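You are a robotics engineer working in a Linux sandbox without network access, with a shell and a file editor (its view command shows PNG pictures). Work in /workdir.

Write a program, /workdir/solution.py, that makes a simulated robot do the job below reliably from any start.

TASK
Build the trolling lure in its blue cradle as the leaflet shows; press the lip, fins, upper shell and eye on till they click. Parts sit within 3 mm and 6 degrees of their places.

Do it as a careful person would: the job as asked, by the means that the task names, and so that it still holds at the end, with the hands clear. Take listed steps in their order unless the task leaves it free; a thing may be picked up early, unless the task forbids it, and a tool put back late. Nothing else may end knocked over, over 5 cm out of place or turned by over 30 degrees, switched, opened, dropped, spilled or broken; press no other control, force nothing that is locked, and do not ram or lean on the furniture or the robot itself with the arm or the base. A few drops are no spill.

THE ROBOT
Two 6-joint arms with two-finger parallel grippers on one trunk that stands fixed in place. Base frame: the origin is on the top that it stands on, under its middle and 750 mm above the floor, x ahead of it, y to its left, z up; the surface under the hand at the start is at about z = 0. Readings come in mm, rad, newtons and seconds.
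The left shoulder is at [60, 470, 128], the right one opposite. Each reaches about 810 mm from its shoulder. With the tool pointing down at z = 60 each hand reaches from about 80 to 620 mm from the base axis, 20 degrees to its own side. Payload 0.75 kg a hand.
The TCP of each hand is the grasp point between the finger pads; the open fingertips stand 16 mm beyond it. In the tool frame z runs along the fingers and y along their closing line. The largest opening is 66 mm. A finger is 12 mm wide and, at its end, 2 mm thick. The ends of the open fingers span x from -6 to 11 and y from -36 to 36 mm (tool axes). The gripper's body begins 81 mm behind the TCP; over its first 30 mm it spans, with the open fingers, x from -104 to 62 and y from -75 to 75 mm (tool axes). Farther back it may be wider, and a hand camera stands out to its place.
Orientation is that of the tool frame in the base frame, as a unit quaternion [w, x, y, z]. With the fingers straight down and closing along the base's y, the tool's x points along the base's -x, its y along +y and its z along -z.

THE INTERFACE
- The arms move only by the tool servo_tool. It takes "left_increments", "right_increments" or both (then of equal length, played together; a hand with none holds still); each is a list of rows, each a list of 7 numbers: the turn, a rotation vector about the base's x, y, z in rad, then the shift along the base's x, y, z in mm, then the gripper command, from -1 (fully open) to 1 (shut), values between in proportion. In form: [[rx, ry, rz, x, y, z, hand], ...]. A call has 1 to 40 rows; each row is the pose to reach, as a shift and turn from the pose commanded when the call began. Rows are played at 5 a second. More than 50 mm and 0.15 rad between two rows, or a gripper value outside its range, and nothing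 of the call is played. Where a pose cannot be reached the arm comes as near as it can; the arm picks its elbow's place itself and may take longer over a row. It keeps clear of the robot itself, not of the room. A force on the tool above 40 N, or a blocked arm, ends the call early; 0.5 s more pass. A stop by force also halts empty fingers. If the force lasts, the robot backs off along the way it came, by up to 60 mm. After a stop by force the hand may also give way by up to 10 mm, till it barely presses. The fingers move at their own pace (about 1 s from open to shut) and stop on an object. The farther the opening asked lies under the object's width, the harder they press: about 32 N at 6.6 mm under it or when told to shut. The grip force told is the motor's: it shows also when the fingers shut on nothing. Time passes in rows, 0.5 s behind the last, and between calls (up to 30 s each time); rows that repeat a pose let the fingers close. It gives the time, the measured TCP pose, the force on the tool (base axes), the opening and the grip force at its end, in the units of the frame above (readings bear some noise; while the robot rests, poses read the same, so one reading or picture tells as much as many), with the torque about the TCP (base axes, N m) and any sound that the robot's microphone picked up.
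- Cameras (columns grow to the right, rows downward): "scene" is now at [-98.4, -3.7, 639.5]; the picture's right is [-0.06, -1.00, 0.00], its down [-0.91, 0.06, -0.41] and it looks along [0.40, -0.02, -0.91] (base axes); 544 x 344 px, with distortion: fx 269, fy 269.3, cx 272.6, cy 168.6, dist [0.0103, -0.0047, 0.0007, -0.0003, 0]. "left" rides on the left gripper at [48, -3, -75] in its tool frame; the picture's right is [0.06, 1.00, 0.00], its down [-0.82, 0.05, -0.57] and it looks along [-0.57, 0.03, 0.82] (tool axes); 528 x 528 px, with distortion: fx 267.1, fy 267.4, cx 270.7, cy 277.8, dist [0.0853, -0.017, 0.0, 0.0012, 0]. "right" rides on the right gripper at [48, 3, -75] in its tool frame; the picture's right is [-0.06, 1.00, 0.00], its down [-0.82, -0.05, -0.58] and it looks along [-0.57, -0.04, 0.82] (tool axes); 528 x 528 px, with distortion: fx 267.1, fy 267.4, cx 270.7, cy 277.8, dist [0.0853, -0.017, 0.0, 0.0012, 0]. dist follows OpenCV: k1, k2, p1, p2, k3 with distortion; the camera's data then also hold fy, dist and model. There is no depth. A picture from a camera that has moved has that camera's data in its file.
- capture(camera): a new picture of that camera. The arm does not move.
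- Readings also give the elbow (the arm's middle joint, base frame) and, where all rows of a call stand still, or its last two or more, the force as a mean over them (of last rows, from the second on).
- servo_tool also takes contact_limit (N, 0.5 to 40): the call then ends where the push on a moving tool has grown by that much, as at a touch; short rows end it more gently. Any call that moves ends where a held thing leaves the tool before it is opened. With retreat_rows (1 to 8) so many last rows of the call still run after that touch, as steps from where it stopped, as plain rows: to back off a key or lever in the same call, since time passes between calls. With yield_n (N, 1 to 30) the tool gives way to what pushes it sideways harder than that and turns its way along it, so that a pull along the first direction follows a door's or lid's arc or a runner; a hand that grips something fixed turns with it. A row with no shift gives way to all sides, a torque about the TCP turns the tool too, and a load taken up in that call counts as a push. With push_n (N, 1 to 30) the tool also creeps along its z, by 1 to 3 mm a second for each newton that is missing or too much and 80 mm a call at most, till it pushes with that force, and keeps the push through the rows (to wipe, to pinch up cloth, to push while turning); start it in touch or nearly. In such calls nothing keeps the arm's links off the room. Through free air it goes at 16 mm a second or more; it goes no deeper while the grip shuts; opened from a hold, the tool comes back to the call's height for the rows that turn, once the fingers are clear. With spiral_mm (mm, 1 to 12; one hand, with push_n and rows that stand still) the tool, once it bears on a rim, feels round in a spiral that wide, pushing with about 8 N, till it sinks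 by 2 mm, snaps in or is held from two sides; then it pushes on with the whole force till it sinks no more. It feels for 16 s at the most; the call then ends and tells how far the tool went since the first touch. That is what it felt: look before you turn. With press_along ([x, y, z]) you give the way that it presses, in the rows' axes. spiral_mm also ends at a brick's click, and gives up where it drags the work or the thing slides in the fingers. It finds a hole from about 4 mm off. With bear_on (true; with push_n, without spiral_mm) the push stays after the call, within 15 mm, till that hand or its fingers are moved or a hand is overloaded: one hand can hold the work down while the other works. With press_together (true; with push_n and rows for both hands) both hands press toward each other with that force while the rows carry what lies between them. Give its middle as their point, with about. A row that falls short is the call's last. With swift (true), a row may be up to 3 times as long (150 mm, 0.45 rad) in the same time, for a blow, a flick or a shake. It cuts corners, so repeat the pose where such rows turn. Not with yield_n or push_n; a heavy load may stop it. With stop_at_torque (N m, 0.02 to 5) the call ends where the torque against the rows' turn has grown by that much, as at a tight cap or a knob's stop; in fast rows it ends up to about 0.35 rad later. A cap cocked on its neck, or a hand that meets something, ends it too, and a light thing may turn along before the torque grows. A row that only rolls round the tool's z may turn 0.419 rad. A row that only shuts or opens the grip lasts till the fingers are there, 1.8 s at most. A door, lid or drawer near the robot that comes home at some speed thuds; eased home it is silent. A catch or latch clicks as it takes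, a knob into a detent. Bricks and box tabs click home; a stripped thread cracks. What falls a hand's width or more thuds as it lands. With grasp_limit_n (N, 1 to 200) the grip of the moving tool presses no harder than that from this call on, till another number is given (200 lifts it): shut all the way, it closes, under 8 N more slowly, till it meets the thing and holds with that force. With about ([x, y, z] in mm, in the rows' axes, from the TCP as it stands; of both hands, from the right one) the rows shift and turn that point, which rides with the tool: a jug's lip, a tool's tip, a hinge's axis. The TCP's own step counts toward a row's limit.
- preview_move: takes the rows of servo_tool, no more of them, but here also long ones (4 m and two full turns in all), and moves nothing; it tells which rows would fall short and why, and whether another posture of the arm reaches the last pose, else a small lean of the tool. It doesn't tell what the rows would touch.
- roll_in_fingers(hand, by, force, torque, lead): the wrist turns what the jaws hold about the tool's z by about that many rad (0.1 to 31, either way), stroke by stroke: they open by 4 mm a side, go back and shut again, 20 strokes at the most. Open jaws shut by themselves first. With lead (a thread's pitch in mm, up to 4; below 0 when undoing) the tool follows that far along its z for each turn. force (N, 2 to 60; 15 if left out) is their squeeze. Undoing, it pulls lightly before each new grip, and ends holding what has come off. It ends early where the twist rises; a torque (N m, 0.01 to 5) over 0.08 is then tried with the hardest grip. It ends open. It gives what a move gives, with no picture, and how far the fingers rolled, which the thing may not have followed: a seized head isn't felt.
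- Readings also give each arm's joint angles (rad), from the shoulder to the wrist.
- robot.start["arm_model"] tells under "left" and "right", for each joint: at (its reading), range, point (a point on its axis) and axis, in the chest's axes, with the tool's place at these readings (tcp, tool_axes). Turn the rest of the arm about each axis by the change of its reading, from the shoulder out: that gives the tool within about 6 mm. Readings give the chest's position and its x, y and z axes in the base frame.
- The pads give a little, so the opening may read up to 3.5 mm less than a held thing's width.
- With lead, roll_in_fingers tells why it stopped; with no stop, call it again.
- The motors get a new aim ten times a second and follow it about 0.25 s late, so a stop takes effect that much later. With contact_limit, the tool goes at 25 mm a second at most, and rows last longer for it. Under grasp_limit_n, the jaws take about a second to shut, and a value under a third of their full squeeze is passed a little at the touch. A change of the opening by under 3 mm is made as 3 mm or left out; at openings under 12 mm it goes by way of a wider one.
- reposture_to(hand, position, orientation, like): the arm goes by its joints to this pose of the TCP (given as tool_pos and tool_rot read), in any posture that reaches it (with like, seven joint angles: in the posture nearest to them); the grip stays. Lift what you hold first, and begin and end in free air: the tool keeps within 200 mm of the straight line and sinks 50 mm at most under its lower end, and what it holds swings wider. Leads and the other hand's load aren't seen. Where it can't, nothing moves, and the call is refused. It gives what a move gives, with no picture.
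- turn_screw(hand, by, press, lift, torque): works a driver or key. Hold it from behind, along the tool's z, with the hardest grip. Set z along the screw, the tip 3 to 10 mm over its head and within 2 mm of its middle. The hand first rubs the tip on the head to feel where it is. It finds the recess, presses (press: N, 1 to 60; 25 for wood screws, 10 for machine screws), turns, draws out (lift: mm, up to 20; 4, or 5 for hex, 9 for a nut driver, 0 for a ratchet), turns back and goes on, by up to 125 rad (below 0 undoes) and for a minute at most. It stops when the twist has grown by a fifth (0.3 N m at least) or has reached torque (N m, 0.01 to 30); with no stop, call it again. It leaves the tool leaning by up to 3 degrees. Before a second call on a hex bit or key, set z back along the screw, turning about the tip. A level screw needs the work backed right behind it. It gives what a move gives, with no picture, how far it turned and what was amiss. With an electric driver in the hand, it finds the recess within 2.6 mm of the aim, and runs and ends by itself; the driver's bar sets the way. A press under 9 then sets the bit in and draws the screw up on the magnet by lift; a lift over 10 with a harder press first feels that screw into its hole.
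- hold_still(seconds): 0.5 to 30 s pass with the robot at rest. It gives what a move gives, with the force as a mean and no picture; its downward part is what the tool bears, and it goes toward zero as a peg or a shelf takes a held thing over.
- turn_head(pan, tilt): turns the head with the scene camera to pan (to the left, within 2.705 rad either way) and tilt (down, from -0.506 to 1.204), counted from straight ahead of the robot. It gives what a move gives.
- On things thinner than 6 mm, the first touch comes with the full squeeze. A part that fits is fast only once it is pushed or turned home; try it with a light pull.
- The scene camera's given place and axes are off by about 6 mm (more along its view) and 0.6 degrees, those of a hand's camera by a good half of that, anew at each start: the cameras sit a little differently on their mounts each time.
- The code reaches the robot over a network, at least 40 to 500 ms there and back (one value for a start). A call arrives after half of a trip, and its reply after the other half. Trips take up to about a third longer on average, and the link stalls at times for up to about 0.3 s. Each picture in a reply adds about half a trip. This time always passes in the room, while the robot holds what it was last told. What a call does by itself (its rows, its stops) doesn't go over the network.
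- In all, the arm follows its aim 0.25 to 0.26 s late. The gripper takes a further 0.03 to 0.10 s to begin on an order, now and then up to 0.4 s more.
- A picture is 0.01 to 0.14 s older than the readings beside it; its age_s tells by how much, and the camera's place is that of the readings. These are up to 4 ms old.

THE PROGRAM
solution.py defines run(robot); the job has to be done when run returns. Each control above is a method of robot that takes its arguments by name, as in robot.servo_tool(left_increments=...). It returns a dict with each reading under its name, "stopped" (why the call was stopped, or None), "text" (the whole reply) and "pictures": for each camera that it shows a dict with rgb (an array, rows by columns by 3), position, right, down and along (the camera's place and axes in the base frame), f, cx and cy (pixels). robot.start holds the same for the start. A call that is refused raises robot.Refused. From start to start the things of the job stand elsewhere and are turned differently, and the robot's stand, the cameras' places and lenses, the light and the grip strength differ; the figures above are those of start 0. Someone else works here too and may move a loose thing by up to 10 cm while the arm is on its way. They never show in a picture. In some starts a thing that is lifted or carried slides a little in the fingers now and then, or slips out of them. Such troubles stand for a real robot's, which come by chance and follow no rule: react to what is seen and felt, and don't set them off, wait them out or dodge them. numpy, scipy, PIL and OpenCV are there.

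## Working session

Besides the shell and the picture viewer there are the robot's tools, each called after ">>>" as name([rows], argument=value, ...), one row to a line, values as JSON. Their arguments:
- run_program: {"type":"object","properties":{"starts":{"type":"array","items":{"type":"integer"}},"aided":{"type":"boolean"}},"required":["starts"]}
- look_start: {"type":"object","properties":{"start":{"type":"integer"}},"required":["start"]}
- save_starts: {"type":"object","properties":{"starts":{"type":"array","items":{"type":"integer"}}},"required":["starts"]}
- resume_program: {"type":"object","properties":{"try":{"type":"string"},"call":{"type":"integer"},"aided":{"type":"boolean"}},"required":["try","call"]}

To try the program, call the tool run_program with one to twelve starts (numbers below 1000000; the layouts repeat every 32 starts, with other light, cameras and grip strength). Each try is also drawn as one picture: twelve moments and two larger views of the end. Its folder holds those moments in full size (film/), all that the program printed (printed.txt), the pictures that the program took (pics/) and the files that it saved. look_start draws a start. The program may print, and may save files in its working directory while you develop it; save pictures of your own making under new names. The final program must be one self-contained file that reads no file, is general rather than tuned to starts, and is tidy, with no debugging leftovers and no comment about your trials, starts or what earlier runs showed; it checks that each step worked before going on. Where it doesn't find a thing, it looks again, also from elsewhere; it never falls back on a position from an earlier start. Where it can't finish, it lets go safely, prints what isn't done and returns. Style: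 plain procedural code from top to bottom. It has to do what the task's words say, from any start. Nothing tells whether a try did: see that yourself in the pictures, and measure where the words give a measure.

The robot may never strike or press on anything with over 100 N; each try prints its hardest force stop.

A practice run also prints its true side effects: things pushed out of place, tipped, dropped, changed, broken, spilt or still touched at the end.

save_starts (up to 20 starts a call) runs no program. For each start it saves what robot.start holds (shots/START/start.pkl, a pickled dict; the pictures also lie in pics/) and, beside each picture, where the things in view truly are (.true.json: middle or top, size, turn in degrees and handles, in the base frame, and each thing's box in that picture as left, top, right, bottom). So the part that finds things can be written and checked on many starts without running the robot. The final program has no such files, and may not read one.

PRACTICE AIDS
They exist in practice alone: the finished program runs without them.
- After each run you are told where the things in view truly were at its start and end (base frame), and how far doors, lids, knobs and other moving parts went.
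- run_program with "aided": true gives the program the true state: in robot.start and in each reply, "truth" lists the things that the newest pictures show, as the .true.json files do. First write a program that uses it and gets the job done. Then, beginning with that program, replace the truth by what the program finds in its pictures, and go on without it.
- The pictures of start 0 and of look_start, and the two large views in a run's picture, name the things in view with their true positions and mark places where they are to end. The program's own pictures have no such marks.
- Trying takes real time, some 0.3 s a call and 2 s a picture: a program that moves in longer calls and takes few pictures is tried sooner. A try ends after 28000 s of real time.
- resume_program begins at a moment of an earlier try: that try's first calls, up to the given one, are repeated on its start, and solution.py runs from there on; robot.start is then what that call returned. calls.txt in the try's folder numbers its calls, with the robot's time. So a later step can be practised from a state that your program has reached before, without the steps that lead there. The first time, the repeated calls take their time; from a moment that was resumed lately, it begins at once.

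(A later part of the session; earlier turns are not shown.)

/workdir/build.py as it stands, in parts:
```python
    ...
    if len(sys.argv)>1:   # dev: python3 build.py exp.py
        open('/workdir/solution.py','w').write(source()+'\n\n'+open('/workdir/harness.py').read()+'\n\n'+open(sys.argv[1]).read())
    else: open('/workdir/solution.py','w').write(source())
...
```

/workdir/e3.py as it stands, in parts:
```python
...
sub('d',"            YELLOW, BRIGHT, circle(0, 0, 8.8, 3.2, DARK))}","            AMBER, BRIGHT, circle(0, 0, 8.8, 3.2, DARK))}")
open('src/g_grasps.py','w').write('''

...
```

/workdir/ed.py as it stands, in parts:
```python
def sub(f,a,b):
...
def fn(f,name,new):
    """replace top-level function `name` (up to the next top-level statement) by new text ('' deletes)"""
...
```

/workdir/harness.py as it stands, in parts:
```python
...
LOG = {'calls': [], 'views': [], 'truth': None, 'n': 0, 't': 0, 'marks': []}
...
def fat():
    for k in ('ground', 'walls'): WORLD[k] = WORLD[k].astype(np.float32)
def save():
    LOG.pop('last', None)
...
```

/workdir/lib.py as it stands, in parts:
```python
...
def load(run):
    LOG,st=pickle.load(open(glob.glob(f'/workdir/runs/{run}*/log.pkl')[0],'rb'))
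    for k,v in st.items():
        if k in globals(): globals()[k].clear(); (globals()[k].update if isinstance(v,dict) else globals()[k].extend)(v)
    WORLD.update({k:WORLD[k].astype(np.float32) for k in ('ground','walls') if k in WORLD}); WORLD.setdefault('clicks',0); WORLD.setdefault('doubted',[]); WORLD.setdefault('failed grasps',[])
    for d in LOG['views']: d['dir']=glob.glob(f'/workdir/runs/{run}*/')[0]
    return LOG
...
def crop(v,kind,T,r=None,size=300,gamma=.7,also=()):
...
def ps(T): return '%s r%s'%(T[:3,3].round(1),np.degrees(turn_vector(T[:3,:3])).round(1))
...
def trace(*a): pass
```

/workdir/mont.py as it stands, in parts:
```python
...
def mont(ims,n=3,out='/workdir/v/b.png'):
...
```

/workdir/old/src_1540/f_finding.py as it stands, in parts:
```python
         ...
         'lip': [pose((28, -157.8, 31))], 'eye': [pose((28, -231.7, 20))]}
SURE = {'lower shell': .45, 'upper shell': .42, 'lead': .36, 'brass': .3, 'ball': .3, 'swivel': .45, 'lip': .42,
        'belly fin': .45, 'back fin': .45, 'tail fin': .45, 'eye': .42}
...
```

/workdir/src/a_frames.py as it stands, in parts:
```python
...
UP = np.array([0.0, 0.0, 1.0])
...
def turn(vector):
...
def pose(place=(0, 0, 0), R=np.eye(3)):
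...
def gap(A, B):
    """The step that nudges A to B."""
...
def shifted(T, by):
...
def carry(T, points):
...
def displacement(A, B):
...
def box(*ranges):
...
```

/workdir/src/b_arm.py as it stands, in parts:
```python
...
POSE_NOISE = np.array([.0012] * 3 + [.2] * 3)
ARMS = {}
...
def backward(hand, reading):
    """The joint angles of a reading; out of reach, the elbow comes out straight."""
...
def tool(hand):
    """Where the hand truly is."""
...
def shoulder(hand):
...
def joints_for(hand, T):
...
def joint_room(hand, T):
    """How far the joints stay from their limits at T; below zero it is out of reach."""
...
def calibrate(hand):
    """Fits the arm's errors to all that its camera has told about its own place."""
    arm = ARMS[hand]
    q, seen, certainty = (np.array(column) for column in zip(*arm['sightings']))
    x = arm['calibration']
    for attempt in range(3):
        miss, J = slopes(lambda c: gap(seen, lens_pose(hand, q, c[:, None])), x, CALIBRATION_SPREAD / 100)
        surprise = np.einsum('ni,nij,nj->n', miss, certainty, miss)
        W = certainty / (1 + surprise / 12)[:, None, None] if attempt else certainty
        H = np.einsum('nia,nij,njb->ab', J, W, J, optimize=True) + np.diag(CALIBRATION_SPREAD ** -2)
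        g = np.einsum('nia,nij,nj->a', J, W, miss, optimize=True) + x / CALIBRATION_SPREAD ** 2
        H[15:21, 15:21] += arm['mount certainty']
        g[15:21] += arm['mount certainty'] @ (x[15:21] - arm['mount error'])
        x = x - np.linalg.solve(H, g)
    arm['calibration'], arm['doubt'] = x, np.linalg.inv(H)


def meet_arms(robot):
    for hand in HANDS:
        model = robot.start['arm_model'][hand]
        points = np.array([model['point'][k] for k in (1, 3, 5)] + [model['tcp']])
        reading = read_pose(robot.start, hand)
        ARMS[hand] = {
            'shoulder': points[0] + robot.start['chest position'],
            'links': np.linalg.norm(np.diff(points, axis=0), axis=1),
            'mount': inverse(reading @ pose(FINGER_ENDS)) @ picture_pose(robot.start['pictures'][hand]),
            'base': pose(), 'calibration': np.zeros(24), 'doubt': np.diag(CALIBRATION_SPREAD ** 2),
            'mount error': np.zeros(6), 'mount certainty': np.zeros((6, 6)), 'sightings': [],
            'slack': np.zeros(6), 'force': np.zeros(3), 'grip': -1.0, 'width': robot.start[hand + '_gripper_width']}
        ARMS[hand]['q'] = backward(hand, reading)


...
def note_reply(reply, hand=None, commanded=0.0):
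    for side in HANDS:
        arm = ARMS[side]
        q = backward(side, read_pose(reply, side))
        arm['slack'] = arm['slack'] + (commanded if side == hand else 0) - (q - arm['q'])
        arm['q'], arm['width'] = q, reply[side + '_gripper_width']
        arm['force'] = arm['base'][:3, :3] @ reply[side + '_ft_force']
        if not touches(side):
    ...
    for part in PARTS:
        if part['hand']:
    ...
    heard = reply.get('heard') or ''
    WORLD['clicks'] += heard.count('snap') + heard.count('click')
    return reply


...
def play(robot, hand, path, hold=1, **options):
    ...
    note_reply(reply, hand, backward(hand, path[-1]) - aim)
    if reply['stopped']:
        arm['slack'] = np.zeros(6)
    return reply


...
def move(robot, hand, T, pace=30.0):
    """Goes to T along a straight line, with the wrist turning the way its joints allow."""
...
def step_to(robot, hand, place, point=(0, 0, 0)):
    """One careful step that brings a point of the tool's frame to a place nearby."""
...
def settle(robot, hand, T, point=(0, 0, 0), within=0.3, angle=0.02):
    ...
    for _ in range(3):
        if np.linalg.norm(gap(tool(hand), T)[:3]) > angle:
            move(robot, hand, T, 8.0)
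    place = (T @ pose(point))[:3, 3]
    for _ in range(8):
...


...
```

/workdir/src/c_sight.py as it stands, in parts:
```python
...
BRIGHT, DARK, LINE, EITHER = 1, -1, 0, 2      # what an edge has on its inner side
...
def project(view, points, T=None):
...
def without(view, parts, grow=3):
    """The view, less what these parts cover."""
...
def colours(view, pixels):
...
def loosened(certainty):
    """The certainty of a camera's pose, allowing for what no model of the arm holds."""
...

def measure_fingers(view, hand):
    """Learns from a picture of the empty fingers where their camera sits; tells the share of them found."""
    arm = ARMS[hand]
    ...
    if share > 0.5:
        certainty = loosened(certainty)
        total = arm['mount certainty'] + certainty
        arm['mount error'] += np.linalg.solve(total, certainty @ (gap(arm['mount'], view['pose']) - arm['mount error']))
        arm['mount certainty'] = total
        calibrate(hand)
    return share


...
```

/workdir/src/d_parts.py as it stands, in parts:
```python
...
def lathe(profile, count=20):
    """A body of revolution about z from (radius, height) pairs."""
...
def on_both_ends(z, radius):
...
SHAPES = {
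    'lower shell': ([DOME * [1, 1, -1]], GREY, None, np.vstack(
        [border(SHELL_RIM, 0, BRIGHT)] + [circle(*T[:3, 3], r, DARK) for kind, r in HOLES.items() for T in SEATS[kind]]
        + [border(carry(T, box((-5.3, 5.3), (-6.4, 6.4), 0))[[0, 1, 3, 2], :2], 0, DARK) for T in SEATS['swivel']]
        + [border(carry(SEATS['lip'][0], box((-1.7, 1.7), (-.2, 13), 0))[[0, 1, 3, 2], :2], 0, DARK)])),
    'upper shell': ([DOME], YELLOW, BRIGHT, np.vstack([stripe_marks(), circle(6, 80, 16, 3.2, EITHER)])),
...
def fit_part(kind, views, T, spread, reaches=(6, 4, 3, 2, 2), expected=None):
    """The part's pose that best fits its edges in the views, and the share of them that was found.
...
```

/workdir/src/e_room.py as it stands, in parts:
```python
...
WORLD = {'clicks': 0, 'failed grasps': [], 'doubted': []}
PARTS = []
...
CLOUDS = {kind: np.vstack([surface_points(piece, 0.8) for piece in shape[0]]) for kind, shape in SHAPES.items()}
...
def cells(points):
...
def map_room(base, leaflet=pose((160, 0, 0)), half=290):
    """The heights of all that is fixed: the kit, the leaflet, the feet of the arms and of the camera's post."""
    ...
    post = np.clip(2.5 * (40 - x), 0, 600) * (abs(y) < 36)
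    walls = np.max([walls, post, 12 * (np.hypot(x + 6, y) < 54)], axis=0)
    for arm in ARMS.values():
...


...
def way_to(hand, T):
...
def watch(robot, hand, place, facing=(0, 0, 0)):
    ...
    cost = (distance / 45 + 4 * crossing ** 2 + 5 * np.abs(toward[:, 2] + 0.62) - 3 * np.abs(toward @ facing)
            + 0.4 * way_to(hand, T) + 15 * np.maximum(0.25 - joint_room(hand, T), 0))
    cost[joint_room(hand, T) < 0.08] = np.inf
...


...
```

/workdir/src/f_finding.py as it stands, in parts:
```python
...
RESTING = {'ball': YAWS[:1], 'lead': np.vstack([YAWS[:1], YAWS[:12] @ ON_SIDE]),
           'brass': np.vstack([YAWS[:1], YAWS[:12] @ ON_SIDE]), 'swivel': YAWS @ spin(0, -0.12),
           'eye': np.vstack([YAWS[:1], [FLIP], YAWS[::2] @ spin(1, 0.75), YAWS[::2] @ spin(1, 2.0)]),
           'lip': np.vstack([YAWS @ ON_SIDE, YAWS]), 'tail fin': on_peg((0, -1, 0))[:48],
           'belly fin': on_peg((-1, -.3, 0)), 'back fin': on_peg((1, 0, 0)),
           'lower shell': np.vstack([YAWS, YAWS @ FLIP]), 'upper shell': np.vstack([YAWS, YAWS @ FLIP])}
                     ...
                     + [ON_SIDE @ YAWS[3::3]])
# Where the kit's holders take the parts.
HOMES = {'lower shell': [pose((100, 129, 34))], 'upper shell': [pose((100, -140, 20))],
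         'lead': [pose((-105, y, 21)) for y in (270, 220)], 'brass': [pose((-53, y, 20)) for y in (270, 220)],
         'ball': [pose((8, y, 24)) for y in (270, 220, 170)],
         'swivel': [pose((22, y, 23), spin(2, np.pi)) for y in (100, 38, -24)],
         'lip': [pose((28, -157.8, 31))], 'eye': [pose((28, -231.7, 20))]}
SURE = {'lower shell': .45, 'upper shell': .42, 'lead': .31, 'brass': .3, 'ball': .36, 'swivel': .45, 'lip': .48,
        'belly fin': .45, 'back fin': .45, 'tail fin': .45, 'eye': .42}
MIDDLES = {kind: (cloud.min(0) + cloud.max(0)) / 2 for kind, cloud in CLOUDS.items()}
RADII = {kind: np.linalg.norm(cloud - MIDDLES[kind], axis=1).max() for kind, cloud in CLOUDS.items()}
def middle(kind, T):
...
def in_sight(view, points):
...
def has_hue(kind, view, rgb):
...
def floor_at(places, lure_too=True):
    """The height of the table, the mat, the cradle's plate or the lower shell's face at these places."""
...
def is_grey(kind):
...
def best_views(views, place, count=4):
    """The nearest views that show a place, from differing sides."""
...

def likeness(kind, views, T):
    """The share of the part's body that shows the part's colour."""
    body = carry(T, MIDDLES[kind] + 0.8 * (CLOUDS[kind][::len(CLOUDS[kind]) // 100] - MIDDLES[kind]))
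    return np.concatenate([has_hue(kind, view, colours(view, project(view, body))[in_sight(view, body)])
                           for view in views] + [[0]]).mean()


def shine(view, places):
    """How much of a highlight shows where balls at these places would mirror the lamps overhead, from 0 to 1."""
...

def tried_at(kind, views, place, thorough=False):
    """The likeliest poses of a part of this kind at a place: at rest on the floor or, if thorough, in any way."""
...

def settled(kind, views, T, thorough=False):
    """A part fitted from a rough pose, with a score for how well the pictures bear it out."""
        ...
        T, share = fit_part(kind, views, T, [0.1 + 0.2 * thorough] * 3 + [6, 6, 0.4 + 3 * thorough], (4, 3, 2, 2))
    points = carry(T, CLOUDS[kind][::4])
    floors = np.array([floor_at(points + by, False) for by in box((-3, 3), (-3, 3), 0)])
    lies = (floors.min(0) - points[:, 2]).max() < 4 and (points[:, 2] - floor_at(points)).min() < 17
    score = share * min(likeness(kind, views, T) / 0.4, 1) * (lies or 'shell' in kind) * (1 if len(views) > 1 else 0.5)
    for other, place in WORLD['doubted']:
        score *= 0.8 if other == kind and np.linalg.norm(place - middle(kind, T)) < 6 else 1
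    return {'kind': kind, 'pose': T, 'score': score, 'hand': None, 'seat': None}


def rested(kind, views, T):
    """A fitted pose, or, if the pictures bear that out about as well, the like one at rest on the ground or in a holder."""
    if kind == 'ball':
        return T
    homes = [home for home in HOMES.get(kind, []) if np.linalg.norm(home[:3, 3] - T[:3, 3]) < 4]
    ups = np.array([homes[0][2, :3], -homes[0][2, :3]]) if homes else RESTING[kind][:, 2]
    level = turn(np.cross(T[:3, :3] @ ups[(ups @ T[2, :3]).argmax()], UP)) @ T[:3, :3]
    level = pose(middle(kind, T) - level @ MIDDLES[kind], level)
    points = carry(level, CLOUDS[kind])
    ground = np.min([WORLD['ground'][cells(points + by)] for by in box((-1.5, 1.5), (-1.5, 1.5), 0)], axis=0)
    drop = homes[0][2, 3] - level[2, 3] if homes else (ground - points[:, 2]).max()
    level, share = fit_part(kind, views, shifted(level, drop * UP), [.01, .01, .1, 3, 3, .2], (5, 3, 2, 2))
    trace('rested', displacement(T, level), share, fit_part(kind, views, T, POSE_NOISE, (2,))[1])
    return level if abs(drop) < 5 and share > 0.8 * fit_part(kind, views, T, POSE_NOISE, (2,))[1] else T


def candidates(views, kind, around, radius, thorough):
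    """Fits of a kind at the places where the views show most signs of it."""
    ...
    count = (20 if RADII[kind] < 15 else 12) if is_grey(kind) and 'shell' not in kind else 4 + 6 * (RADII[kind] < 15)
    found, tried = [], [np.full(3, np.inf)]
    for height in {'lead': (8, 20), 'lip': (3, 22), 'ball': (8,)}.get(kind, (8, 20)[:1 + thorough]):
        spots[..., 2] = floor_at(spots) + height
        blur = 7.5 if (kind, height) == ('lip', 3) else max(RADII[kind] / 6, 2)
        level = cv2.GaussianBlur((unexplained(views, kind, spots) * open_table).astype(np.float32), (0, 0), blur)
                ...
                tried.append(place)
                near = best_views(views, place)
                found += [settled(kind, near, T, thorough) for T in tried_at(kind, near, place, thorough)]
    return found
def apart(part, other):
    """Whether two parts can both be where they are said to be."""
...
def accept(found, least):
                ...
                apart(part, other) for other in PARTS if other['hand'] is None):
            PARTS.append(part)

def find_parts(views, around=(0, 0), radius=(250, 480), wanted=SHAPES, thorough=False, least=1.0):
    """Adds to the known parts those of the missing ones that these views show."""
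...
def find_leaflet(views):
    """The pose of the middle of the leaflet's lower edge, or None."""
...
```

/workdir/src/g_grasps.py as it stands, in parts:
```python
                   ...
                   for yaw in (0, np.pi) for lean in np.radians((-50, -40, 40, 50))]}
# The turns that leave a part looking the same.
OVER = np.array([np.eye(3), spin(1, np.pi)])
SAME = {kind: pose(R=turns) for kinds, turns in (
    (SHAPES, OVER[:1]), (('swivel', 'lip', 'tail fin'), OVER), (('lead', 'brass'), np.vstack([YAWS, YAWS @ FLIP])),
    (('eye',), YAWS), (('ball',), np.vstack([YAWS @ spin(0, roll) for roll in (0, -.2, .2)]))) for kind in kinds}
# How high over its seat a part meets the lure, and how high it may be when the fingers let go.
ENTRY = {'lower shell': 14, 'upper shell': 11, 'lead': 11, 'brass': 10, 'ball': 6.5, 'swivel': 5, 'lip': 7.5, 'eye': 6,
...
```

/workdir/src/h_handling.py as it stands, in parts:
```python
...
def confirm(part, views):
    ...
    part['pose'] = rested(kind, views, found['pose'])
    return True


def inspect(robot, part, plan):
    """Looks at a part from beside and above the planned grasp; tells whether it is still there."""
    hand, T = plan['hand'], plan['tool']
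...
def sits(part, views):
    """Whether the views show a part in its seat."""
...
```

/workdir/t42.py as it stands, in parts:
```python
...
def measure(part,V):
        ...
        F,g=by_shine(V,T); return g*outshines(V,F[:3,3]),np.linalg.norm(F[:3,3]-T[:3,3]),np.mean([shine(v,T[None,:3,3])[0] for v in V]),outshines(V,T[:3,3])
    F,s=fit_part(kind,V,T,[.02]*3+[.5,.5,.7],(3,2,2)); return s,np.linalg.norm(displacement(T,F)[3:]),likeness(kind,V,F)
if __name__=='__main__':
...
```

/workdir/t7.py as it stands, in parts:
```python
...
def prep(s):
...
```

```bash
cd /workdir; cp -r src old/src_023; cat > /tmp/e.py <<'E'
exec(open('ed.py').read())
# --- arms
sub('b',"""            'mount error': np.zeros(6), 'mount certainty': np.zeros((6, 6)), 'sightings': [],""",
"""            'mount pull': np.zeros(6), 'mount certainty': np.zeros((6, 6)), 'sightings': [], 'refused': [],""")
sub('b',"""        g[15:21] += arm['mount certainty'] @ (x[15:21] - arm['mount error'])""",
"""        g[15:21] += arm['mount certainty'] @ x[15:21] - arm['mount pull']""")
sub('b',"""    WORLD['clicks'] += heard.count('snap') + heard.count('click')""","""    WORLD['clicks'] += heard.count('snap') + heard.count('click') - heard.count('pop')""")
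sub('b',"""    if reply['stopped']:
        arm['slack'] = np.zeros(6)
    return reply
""","""    if 'out of reach' in reply['text']:
        arm['refused'].append(backward(hand, path[-1]))
        reply = dict(reply, stopped='out of reach')
    if reply['stopped']:
        arm['slack'] = np.zeros(6)
    return reply
""")
sub('b',"""        if np.linalg.norm(gap(tool(hand), T)[:3]) > angle:
            move(robot, hand, T, 8.0)
""","""        if np.linalg.norm(gap(tool(hand), T)[:3]) > angle and move(robot, hand, T, 8.0)['stopped']:
            return False
""")
sub('b',"""            return True
        step_to(robot, hand, place, point)
    return False
""","""            return True
        if ARMS[hand]['force'][2] > 8 and miss[2] < 0 or step_to(robot, hand, place, point)['stopped']:
            break
    return False
""")
sub('c',"""        certainty = loosened(certainty)
        total = arm['mount certainty'] + certainty
        arm['mount error'] += np.linalg.solve(total, certainty @ (gap(arm['mount'], view['pose']) - arm['mount error']))
        arm['mount certainty'] = total
        calibrate(hand)
    return share
""","""        note_mount(hand, gap(arm['mount'], view['pose']), loosened(certainty))
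""")
sub('c','''"""Learns from a picture of the empty fingers where their camera sits; tells the share of them found."""''','''"""Learns from a picture of the empty fingers where their camera sits."""''')
sub('c',"def measure_fingers(",'''def note_mount(hand, error, certainty):
    """Takes in a measurement of how far the camera sits from its given place."""
    ARMS[hand]['mount certainty'] += certainty
    ARMS[hand]['mount pull'] += certainty @ error
    calibrate(hand)


def measure_fingers(''')
# --- room
sub('e',"""    walls = np.max([walls, post, 12 * (np.hypot(x + 6, y) < 54)], axis=0)""",
"""    walls = np.max([walls, post, 12 * (np.hypot(x + 6, y) < 54), 600 * (np.hypot(x, y) < 24)], axis=0)""")
fn('e','effort','''
def shunned(hand, T):
    """A price for poses in which the hand comes near its own shoulder, or which are like one that it was refused."""
    q, near = joints_for(hand, T), np.linalg.norm(T[..., :3, 3] - 110 * T[..., :3, 2] - shoulder(hand), axis=-1)
    price = 0.3 * np.maximum(200 - near, 0)
    for refused in ARMS[hand]['refused']:
        price = np.maximum(price, 12 - np.linalg.norm((q - refused) * [60, 60, 60, 25, 25, 15], axis=-1))
    return price


def effort(hand, T):
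    """How unwelcome a pose is to the arm: out of reach, near its limits or leaning."""
    room, stretch = joint_room(hand, T), np.maximum(1.1 - joints_for(hand, T)[..., 2], 0)
    price = 3 * np.maximum(0.15 - room, 0) / 0.15 + 2 * stretch + 5 * (1 + T[..., 2, 2]) + shunned(hand, T)
    return np.where(room > 0, price, np.inf)
''')
sub('e',"""            + 0.4 * way_to(hand, T) + 15 * np.maximum(0.25 - joint_room(hand, T), 0))""","""            + 0.4 * way_to(hand, T) + 15 * np.maximum(0.25 - joint_room(hand, T), 0) + shunned(hand, T))""")
sub('lib.py',"    for d in LOG['views']: d['dir']","    for a in ARMS.values(): a.setdefault('refused',[]); a.setdefault('mount pull',a['mount certainty']@a.get('mount error',np.zeros(6)))\n    for d in LOG['views']: d['dir']")
sub('harness.py',"    for k in ('ground', 'walls'): WORLD[k] = WORLD[k].astype(np.float32)","    for k in ('ground', 'walls'): WORLD[k] = WORLD[k].astype(np.float32)\n    for a in ARMS.values(): a.setdefault('refused', []); a.setdefault('mount pull', a['mount certainty'] @ a.get('mount error', np.zeros(6)))")
E
python3 /tmp/e.py; grep -n "tail fin" runs/023_start34/trace.txt | head -20; python3 hv.py 260 45 023.34:717:2 023.34:727:2 023.34:735:2
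```

```text
329:711 ===== tail fin 0
330:711 MARK tail fin0 1138
331:711 plan right tail fin@[-166.1 -228.7 9.4] s0.69 False 0.36
332:717 confirm tail fin@[-166.1 -228.7 9.4] s0.69 tail fin@[-167.1 -228.4 7.7] s0.68
337:729 search tail fin 2 False {}
338:729 plan right tail fin@[-166.7 -228.6 8.6] s0.66 False 0.43
339:733 confirm tail fin@[-166.7 -228.6 8.6] s0.66 tail fin@[-167.1 -228.8 11.1] s0.20
340:737 search tail fin 2 False {}
341:737 plan right tail fin@[-166.7 -228.7 9.4] s0.50 False 0.41
342:741 confirm tail fin@[-166.7 -228.7 9.4] s0.50 tail fin@[-167.1 -228.8 11.5] s0.15
343:745 search tail fin 2 False {'tail fin': 1}
344:745 search tail fin 2 True {'tail fin': 1}
345:753 search tail fin 6 False {'tail fin': 1}
346:753 search tail fin 6 True {'tail fin': 1}
347:757 search tail fin 2 False {'tail fin': 1}
348:757 search tail fin 2 True {'tail fin': 1}
349:767 search tail fin 6 False {'tail fin': 1}
350:767 search tail fin 6 True {'tail fin': 1}
351:820 search tail fin 26 False {'tail fin': 1}
352:820 search tail fin 26 True {'tail fin': 1}
```

View /workdir/v/b.png

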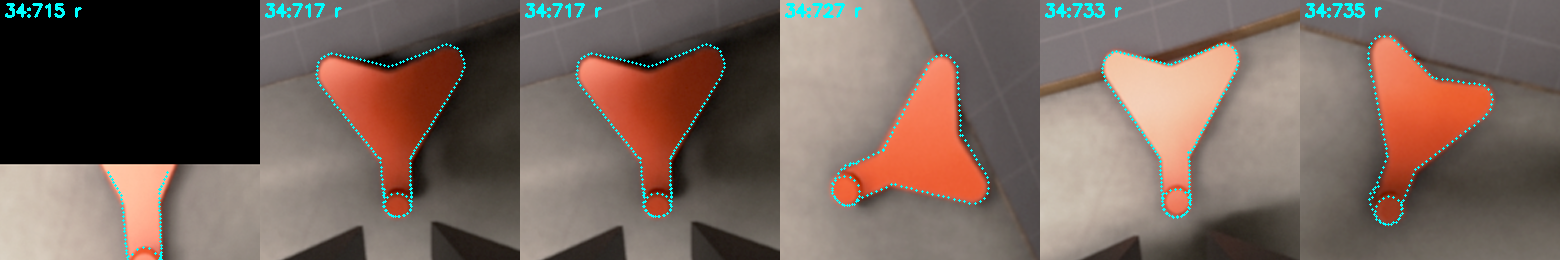

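```bash
cd /workdir; cat > /tmp/e.py <<'E'
exec(open('ed.py').read())
fn('f','likeness','''
def likeness(kind, views, T):
    """The share of the part's body that shows the part's colour. Glare may pale a colour in some of the views."""
    body = carry(T, MIDDLES[kind] + 0.8 * (CLOUDS[kind][::len(CLOUDS[kind]) // 100] - MIDDLES[kind]))
    seen = [has_hue(kind, view, colours(view, project(view, body))[in_sight(view, body)]) for view in views]
    shares = [like.mean() for like in seen if len(like) > 10] or [0]
    return np.mean(shares) if is_grey(kind) else max(shares)
''')
fn('f','rested','''
def rested(kind, views, T):
    """A fitted pose, or, if the pictures bear that out about as well, the like one at rest on the ground or in a holder."""
    if kind == 'ball':
        return T
    homes = [home for home in HOMES.get(kind, []) if np.linalg.norm(home[:3, 3] - T[:3, 3]) < 4 + 4 * (kind == 'lip')]
    ups = ((homes[0][None, :3, :3] if homes else RESTING[kind])[:, 2] @ SAME[kind][:, :3, :3]).reshape(-1, 3)
    level = turn(np.cross(T[:3, :3] @ ups[(ups @ T[2, :3]).argmax()], UP)) @ T[:3, :3]
    level = pose(middle(kind, T) - level @ MIDDLES[kind], level)
    points = carry(level, CLOUDS[kind])
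    ground = np.min([WORLD['ground'][cells(points + by)] for by in box((-1.5, 1.5), (-1.5, 1.5), 0)], axis=0)
    drop = homes[0][2, 3] - level[2, 3] if homes else (np.maximum(ground, floor_at(points)) - points[:, 2]).max()
    level, share = fit_part(kind, views, shifted(level, drop * UP), [.01, .01, .1, 3, 3, .2], (5, 3, 2, 2))
    free = fit_part(kind, views, T, POSE_NOISE, (2,))[1]
    trace('rested', displacement(T, level), share, free)
    return level if abs(drop) < 5 and share > (0.9 if 'fin' in kind else 0.8) * free else T
''')
# move SAME ahead
s=open('src/g_grasps.py').read()
a=s.index("# The turns that leave a part looking the same."); b=s.index("# How high over its seat")
blk=s[a:b]; open('src/g_grasps.py','w').write(s[:a]+s[b:])
sub('f',"# Where the kit's holders take the parts.",blk+"# Where the kit's holders take the parts.")
sub('f',"    return {'kind': kind, 'pose': T, 'score': score, 'hand': None, 'seat': None}","    return {'kind': kind, 'pose': T, 'score': score, 'hand': None, 'seat': None, 'views': views}")
sub('f',"            PARTS.append(part)","""            part['pose'] = rested(part['kind'], part.pop('views'), part['pose'])
            PARTS.append(part)""")
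sub('f',"""    found, tried = [], [np.full(3, np.inf)]
""","""    found, tried = [], [np.full(3, np.inf)]
    clear = [without(view, [part for part in PARTS if part['kind'] != 'lower shell' or part['seat'] is None], 3)
             for view in views]
""")
sub('f',"near = best_views(views, place)\n                found","near = best_views(clear, place)\n                found")
E
python3 /tmp/e.py; cat t36.py; (python3 t7.py "[32,33,34,35,36,37,38,39]" > /tmp/o1 &  python3 t7.py "[40,41,42,43,44,45,46,47]" > /tmp/o2; wait); cat /tmp/o1 /tmp/o2
```

```text
from t7 import *
for s,kind in eval(sys.argv[1]):
  V,th=prep(s)
  Lf=find_leaflet(V)
  if Lf is not None: map_room(ARMS['left']['base'],Lf,216)
  PARTS[:]=[p for p in pickle.load(open('v/parts%d.pkl'%s,'rb'))[0] if p['kind']!=kind]
  k,c,t=[x for x in th if x[0]==kind][0]
  for thorough in (False,True):
    t0=time.time(); f=sorted(candidates(V,kind,c[:2],(90,90),thorough),key=lambda p:-p['score'])
    print(s,kind,t['tilt'],thorough,'%.0fs'%(time.time()-t0),[(round(float(p['score']),2),round(float(np.linalg.norm(middle(kind,p['pose'])-c)),1),int(np.degrees(np.arccos(p['pose'][2,2])))) for p in f[:4]])
32 45s [177  -3]  tai73 bac71 bel64 bra55 eye50 bra47 lip75 bal89/0.8 bal88/0.6 bal87/0.9 lea80 lea80  | next
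33 37s [183  45]  eye76 tai72 bac72 bel70 bra55 bra48 lip76 bal92/0.9 bal84/0.5 bal79/0.6 lea60 lea49  | next
34 36s [184  90]  lip73 eye72 bac72 bel72 tai69 bra53 bra52 bal91/0.3 bal81/0.5 lea72 bal70/0.4 lea42  | next
35 39s [176  15]  bal91/0.6 lip76 eye73 tai72 bac70 bel69 bra57 bra55 bal85/0.3 bal83/0.6 lea75 lea54(BAD[95 38 16])  | next
36 36s [179  45]  lip73 tai79 eye74 bac68 bel66 bra57 bra45 bal76/0.9 bal68/1.1 bal66/1.4 lea59(BAD[95 43 16]) lea45  | next
37 36s [180 -12]  lip69 bel77 eye72 tai71 bac68 bra53 bra43 bal85/1.1 bal81/1.3 bal76/0.9 lea60 lea48  | next
38 40s [165 -51]  bal91/1.1 eye81 tai80 bel69 bra64 bac58 bra49 lip76 bal84/1.1 bal66/1.1 lea51(BAD[94 44 16]) lea49  | next
39 63s [187 -24] {'lip': 1} bac74 bel72 tai69 eye68 bra58 bra49 bal88/0.8 bal81/0.5 bal78/0.5 lea68 lea40(BAD[104  29  16]) {'lip': 1} | next
40 43s [186  57]  bel74 tai72 bac72 eye67 bra52 bra39 lip75 bal82/0.9 bal74/0.8 bal65/1.7 lea60 lea48(BAD[95 42 16])  | next
41 39s [180 -36]  bal88/2.3 eye78 tai78 bel74 bac67 bra55 bra42 lip76 bal70/2.5 bal67/2.0 lea60 lea43(BAD[135 161  16])  | next
42 45s None {'ball': 1} eye77 bel74 bac74 tai67 bra52 bra32 lip73 bal79/1.1 bal71/1.0 lea43 lea40 {'ball': 1} | next
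43 45s [171  18]  bal93/1.0 bel81 eye77 tai66 bac61 bra60 bra52 lip80 bal80/0.2 bal80/1.2 lea53(BAD[95 39 16]) lea43  | next
44 32s [173  12]  lip70 eye74 tai72 bac69 bel64 bra57 bra54 bal84/1.0 bal81/1.0 bal74/1.3 lea60 lea41(BAD[134 -98  16])  | next
45 43s [177 -66]  eye76 bel72 tai70 bac66 bra58 bra56 lip76 bal78/1.8 bal77/1.8 bal71/1.4 lea48 lea45  | next
46 42s [183 -12] {'ball': 1} tai75 eye73 bel71 bac64 bra54 bra52 lip67 bal79/1.1 bal78/1.0 lea52 lea51(BAD[95 43 16]) {'ball': 1} | next
47 31s [173   9]  lip73 tai81 bac67 bel59 bra46 eye45 bra44 bal78/1.0 bal75/1.0 lea67 bal63/1.0 lea62  | next
```

```bash
cd /workdir; cat > /tmp/a.py <<'E'
from t7 import *
ims=[]
for s in (35,44,39):
    V,th=prep(s); Lf=find_leaflet(V); map_room(ARMS['left']['base'],Lf@pose((-4,0,0)),225)
    find_parts(V,wanted=['lower shell','upper shell','tail fin','belly fin','back fin','eye','brass','swivel'])
    f=sorted(candidates(V,'lead',(0,0),(250,480),False),key=lambda p:-p['score'])
    tr=[c for k,c,_ in th if k=='lead']
    bad=[p for p in f if min(np.linalg.norm(middle('lead',p['pose'])-c) for c in tr)>8 and all(apart(p,q) for q in PARTS)][0]
    print(s,bad['score'],ps(bad['pose']),tr)
    for v in bad['views']: ims.append(crop(v,'lead',bad['pose'],size=130,r=40))
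mont(ims,12)
E
PYTHONPATH=. python3 /tmp/a.py
```

```text
Traceback (most recent call last):
  File "/tmp/a.py", line 1, in <module>
    from t7 import *
  File "/workdir/t7.py", line 1, in <module>
    from lib import *
  File "/workdir/lib.py", line 2, in <module>
    for _f in sorted(glob.glob('/workdir/src/*.py')): exec(compile(open(_f).read(),_f,'exec'))
                                                      ~~~~^^^^^^^^^^^^^^^^^^^^^^^^^^^^^^^^^^^^
  File "/workdir/src/a_frames.py", line 7, in <module>
    import cv2
ModuleNotFoundError: No module named 'cv2'
```

View /workdir/v/b.png

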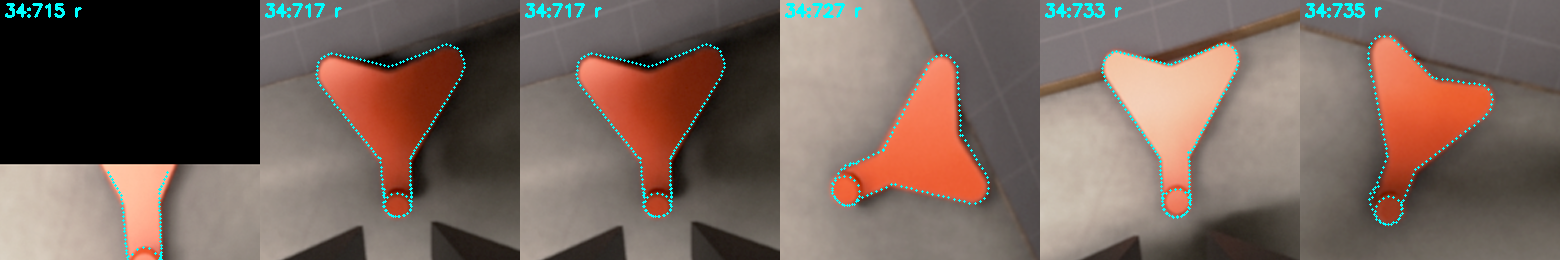

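```bash
cd /workdir; cp /tmp/a.py ta.py; python3 ta.py
```

```text
35 0.5450991827364944 [95.4 39.5 16.6] r[-78.6  60.5  80.7] [array([-79., 266.,  21.]), array([-152.,  194.,   11.])]
44 0.41876397535371895 [134.  -98.3  16.5] r[-69.3  69.2  69.4] [array([  4., 330.,  11.]), array([ 20., 285.,  21.])]
39 0.4062897034707093 [104.6  29.   16.5] r[-23.5  88.2  23.4] [array([-135.,  205.,   21.]), array([ 53., 271.,  21.])]
```

View /workdir/v/b.png

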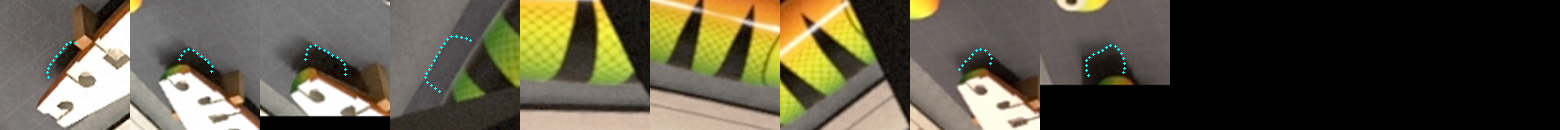

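```bash
cd /workdir; cat > ta.py <<'E'
from t7 import *
rows=[]
def feats(p):
    T=p['pose']; out=[]; keep=SHAPES['lead']
    for marks,br in ((None,EITHER),(on_both_ends(11,5.4),None),(on_both_ends(9.9,6.5),None)):
        SHAPES['lead']=(keep[0],keep[1],br,marks); out.append(fit_part('lead',p['views'],T,POSE_NOISE/10,(2,))[1])
    SHAPES['lead']=keep
    body=carry(T,CLOUDS['lead'][::20]); out.append(np.mean([in_sight(v,body).mean() for v in p['views']]))
    inner=carry(T,CLOUDS['lead'][::20]*.7); ring=lathe([(20,0),(26,0)])+[*T[:2,3],floor_at(T[:3,3])]
    top=lathe([(1,11),(3.5,11)])+[*T[:2,3],floor_at(T[:3,3])+11]
    val=lambda v,P: np.log(colours(v,project(v,P)).mean(-1)+6)
    out.append(np.mean([np.median(val(v,inner))-np.median(val(v,ring)) for v in p['views']]))
    out.append(np.mean([np.median(val(v,top))-np.median(val(v,ring)) for v in p['views']]))
    out.append(np.max([np.percentile(val(v,inner),90)-np.median(val(v,ring)) for v in p['views']]))
    out.append(np.mean([val(v,top).std() for v in p['views']]))
    return out
for s in eval(sys.argv[1]):
    V,th=prep(s); Lf=find_leaflet(V)
    if Lf is not None: map_room(ARMS['left']['base'],Lf@pose((-4,0,0)),225)
    find_parts(V,wanted=['lower shell','upper shell','tail fin','belly fin','back fin','eye','brass','swivel','lip','ball'])
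    f=sorted(candidates(V,'lead',(0,0),(250,480),False)+[settled('lead',best_views(V,T[:3,3]),T) for T in HOMES['lead']],key=lambda p:-p['score'])
    tr=[c for k,c,_ in th if k=='lead']
    for c in tr:
        g=[p for p in f if np.linalg.norm(middle('lead',p['pose'])-c)<3.5]
        rows.append([s,1,g[0]['score'],abs(g[0]['pose'][2,2]),len(g[0]['views']),*feats(g[0])] if g else [s,1]+[0]*11)
    for p in [p for p in f if min(np.linalg.norm(middle('lead',p['pose'])-c) for c in tr)>14 and all(apart(p,q) for q in PARTS)][:4]:
        rows.append([s,0,p['score'],abs(p['pose'][2,2]),len(p['views']),*feats(p)])
np.save('/tmp/l%s.npy'%sys.argv[2],np.array(rows))
E
(python3 ta.py "range(32,40)" a & python3 ta.py "range(40,48)" b; wait); python3 -c "
import numpy as np
np.set_printoptions(precision=2,suppress=True,linewidth=190)
R=np.vstack([np.load('/tmp/la.npy'),np.load('/tmp/lb.npy')])
print('s true score up nv | outline in out vis body top hi topstd')
t=R[R[:,1]==1]; f=R[R[:,1]==0]
print(np.percentile(t,[0,10,50,90,100],axis=0)[:,2:]); print(t[np.argsort(t[:,2])[:5]]); print(np.percentile(f,[0,10,50,90,100],axis=0)[:,2:]); f=f[f[:,8]>.85]; print(f[np.argsort(-f[:,2])[:8]])
"
```

```text
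s true score up nv | outline in out vis body top hi topstd
[[ 0.31  0.99  4.    0.26  0.28  0.15  0.9  -0.76 -0.07  0.16  0.01]
 [ 0.38  1.    4.    0.3   0.4   0.24  0.96 -0.62  0.12  0.3   0.01]
 [ 0.49  1.    4.    0.44  0.62  0.48  1.   -0.17  0.43  0.67  0.02]
 [ 0.72  1.    4.    0.76  0.8   0.7   1.    0.33  0.56  0.81  0.05]
 [ 0.81  1.    4.    0.89  0.88  0.77  1.    0.73  0.76  0.89  0.33]]
[[44.    1.    0.31  1.    4.    0.3   0.4   0.21  0.99 -0.12  0.5   0.83  0.03]
 [36.    1.    0.33  1.    4.    0.3   0.28  0.44  1.   -0.18  0.37  0.48  0.02]
 [43.    1.    0.34  1.    4.    0.32  0.39  0.33  1.   -0.1   0.26  0.55  0.01]
 [39.    1.    0.38  1.    4.    0.39  0.43  0.32  1.   -0.2   0.31  0.57  0.02]
 [41.    1.    0.4   1.    4.    0.26  0.88  0.17  1.    0.54  0.68  0.78  0.01]]
[[ 0.27  0.    2.    0.27  0.    0.    0.14 -1.54 -0.87 -0.67  0.  ]
 [ 0.3   0.    2.    0.31  0.    0.    0.4  -1.33 -0.61 -0.11  0.01]
 [ 0.35  0.02  3.5   0.38  0.    0.    0.61 -0.55  0.04  0.42  0.21]
 [ 0.5   1.    4.    0.52  0.06  0.14  1.    0.13  1.42  1.13  0.55]
 [ 0.6   1.    4.    0.6   0.27  0.34  1.    0.81  1.54  1.41  0.81]]
[[46.    0.    0.41  0.06  4.    0.44  0.    0.    1.   -0.29  0.19  0.77  0.41]
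 [34.    0.    0.4   0.03  4.    0.55  0.    0.    1.    0.48 -0.23  0.77  0.5 ]
 [42.    0.    0.37  0.03  4.    0.56  0.    0.    0.99  0.59 -0.23  0.88  0.48]
 [46.    0.    0.36  0.    4.    0.53  0.    0.    1.    0.57 -0.24  0.85  0.49]
 [32.    0.    0.34  0.01  4.    0.34  0.    0.    0.87 -0.3  -0.09  0.    0.18]
 [42.    0.    0.34  0.04  4.    0.35  0.    0.    0.98 -0.28  0.07  0.86  0.5 ]
 [33.    0.    0.33  1.    4.    0.44  0.09  0.33  1.   -0.34  0.02  0.77  0.52]
 [39.    0.    0.33  1.    4.    0.43  0.09  0.34  1.   -0.41 -0.02  0.76  0.43]]
```

```bash
cd /workdir; cat > /tmp/e.py <<'E'
exec(open('ed.py').read())
sub('f',"def tried_at(",'''def even_top(views, T):
    """Whether a weight at T stands upright and shows one even shade all over its top."""
    top = T[:3, 3] + lathe([(1, 11), (3.5, 11)])
    shades = [np.log(colours(view, project(view, top)).mean(-1) + 6).std() for view in views]
    return abs(T[2, 2]) > 0.9 and np.median(shades or [1]) < 0.06


def tried_at(''')
sub('f',"""    points = carry(T, CLOUDS[kind][::4])
    floors = np""","""    points = carry(T, CLOUDS[kind][::4])
    if kind == 'lead':
        share *= 1.35 if even_top(views, T) else 0.9
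    if RADII[kind] < 15:
        share *= min(np.mean([in_sight(view, points).mean() for view in views] or [0]) / 0.9, 1)
    floors = np""")
sub('f',"'lead': .31,","'lead': .36,")
E
python3 /tmp/e.py; (python3 t7.py "[32,33,34,35,36,37,38,39]" > /tmp/o1 &  python3 t7.py "[40,41,42,43,44,45,46,47]" > /tmp/o2; wait); cat /tmp/o1 /tmp/o2 | sed -E 's/ (tai|bac|bel|eye)[0-9]+//g'
```

```text
32 45s [177  -3]  bra55 bra47 lip75 lea109 lea108 bal89/0.8 bal88/0.6 bal87/0.9  | next
33 38s [183  45]  bra55 bra48 lip76 bal92/0.9 bal84/0.5 lea82 bal79/0.6 lea66  | next
34 33s [184  90]  lip73 bra53 bra52 lea97 bal91/0.3 bal81/0.5 bal70/0.4 lea57  | next
35 35s [176  15]  bal91/0.6 lip76 bra57 bra55 lea101 bal85/0.3 bal83/0.6 lea72  | next
36 39s [179  45]  lip73 bra57 bra45 bal76/0.9 bal68/1.1 bal66/1.4 lea60 lea44  | next
37 35s [180 -12]  lip69 bra53 bra43 bal85/1.1 lea82 bal81/1.3 bal76/0.9 lea65  | next
38 43s [165 -51]  bal91/1.1 bra64 bra47 lip76 bal84/1.1 lea67 bal66/1.1 lea55  | next
39 62s [187 -24] {'lip': 1} bra58 bra49 lea92 bal88/0.8 bal81/0.5 bal78/0.5 lea51 {'lip': 1} | next
40 43s [186  57]  bra52 bra39 lip75 bal82/0.9 lea82 bal73/0.8 bal65/1.7 lea60  | next
41 40s [180 -36]  bal88/2.3 bra55 bra42 lip76 lea82 bal70/2.5 bal67/2.0 lea53  | next
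42 41s None {'ball': 1} bra52 bra32 lip73 bal79/1.1 bal71/1.0 lea58 lea54 {'ball': 1} | next
43 43s [171  18]  bal93/1.0 bra60 bra52 lip80 bal80/0.2 bal80/1.2 lea59 lea46  | next
44 36s [173  12]  lip70 bra57 bra54 bal84/1.0 lea81 bal81/1.0 bal74/1.3 lea41  | next
45 43s [177 -66]  bra58 bra56 lip76 bal78/1.8 bal77/1.8 bal71/1.4 lea66 lea61  | next
46 43s [183 -12] {'ball': 1} bra54 bra52 lip67 bal79/1.1 bal78/1.0 lea70 lea59 {'ball': 1} | next
47 31s [173   9]  lip73 bra46 bra44 lea91 lea84 bal78/1.0 bal75/1.0 bal63/1.0  | next
```

```bash
cd /workdir; cat > ta.py <<'E'
from t7 import *
ims=[]
for s,kind in ((46,'ball'),(42,'ball')):
    V,th=prep(s); Lf=find_leaflet(V)
    if Lf is not None: map_room(ARMS['left']['base'],Lf@pose((-4,0,0)),225)
    find_parts(V)
    for k,c,_ in th:
        if k==kind and min(np.linalg.norm(middle(k,p['pose'])-c) for p in PARTS if p['kind']==k)>4:
            near=best_views(V,c); print(s,c,len(near),settled(k,near,pose(c))['score'],ARMS['left']['base'][:3,3])
            for v in near: ims.append(crop(v,k,pose(c),size=190,r=50))
mont(ims,8)
E
python3 ta.py; python3 - <<'E'
import json,glob
for s in (10,14):
    for t in json.load(open(glob.glob('/workdir/shots/%d/pics/*scene.true.json'%s)[0])):
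        if isinstance(t,dict) and ('ball' in t['name'] and 'rattle' in t['name'] or 'upper' in t['name'] or 'leaf' in t['name']): print(s,t['name'],t.get('centre'),t.get('size'))
E
```

```text
46 [ 75. 187.  16.] 4 0.6263770918944495 [-230.   -2.    0.]
42 [341. 186.   6.] 2 0.18285723336937604 [-219.   -8.    0.]
```

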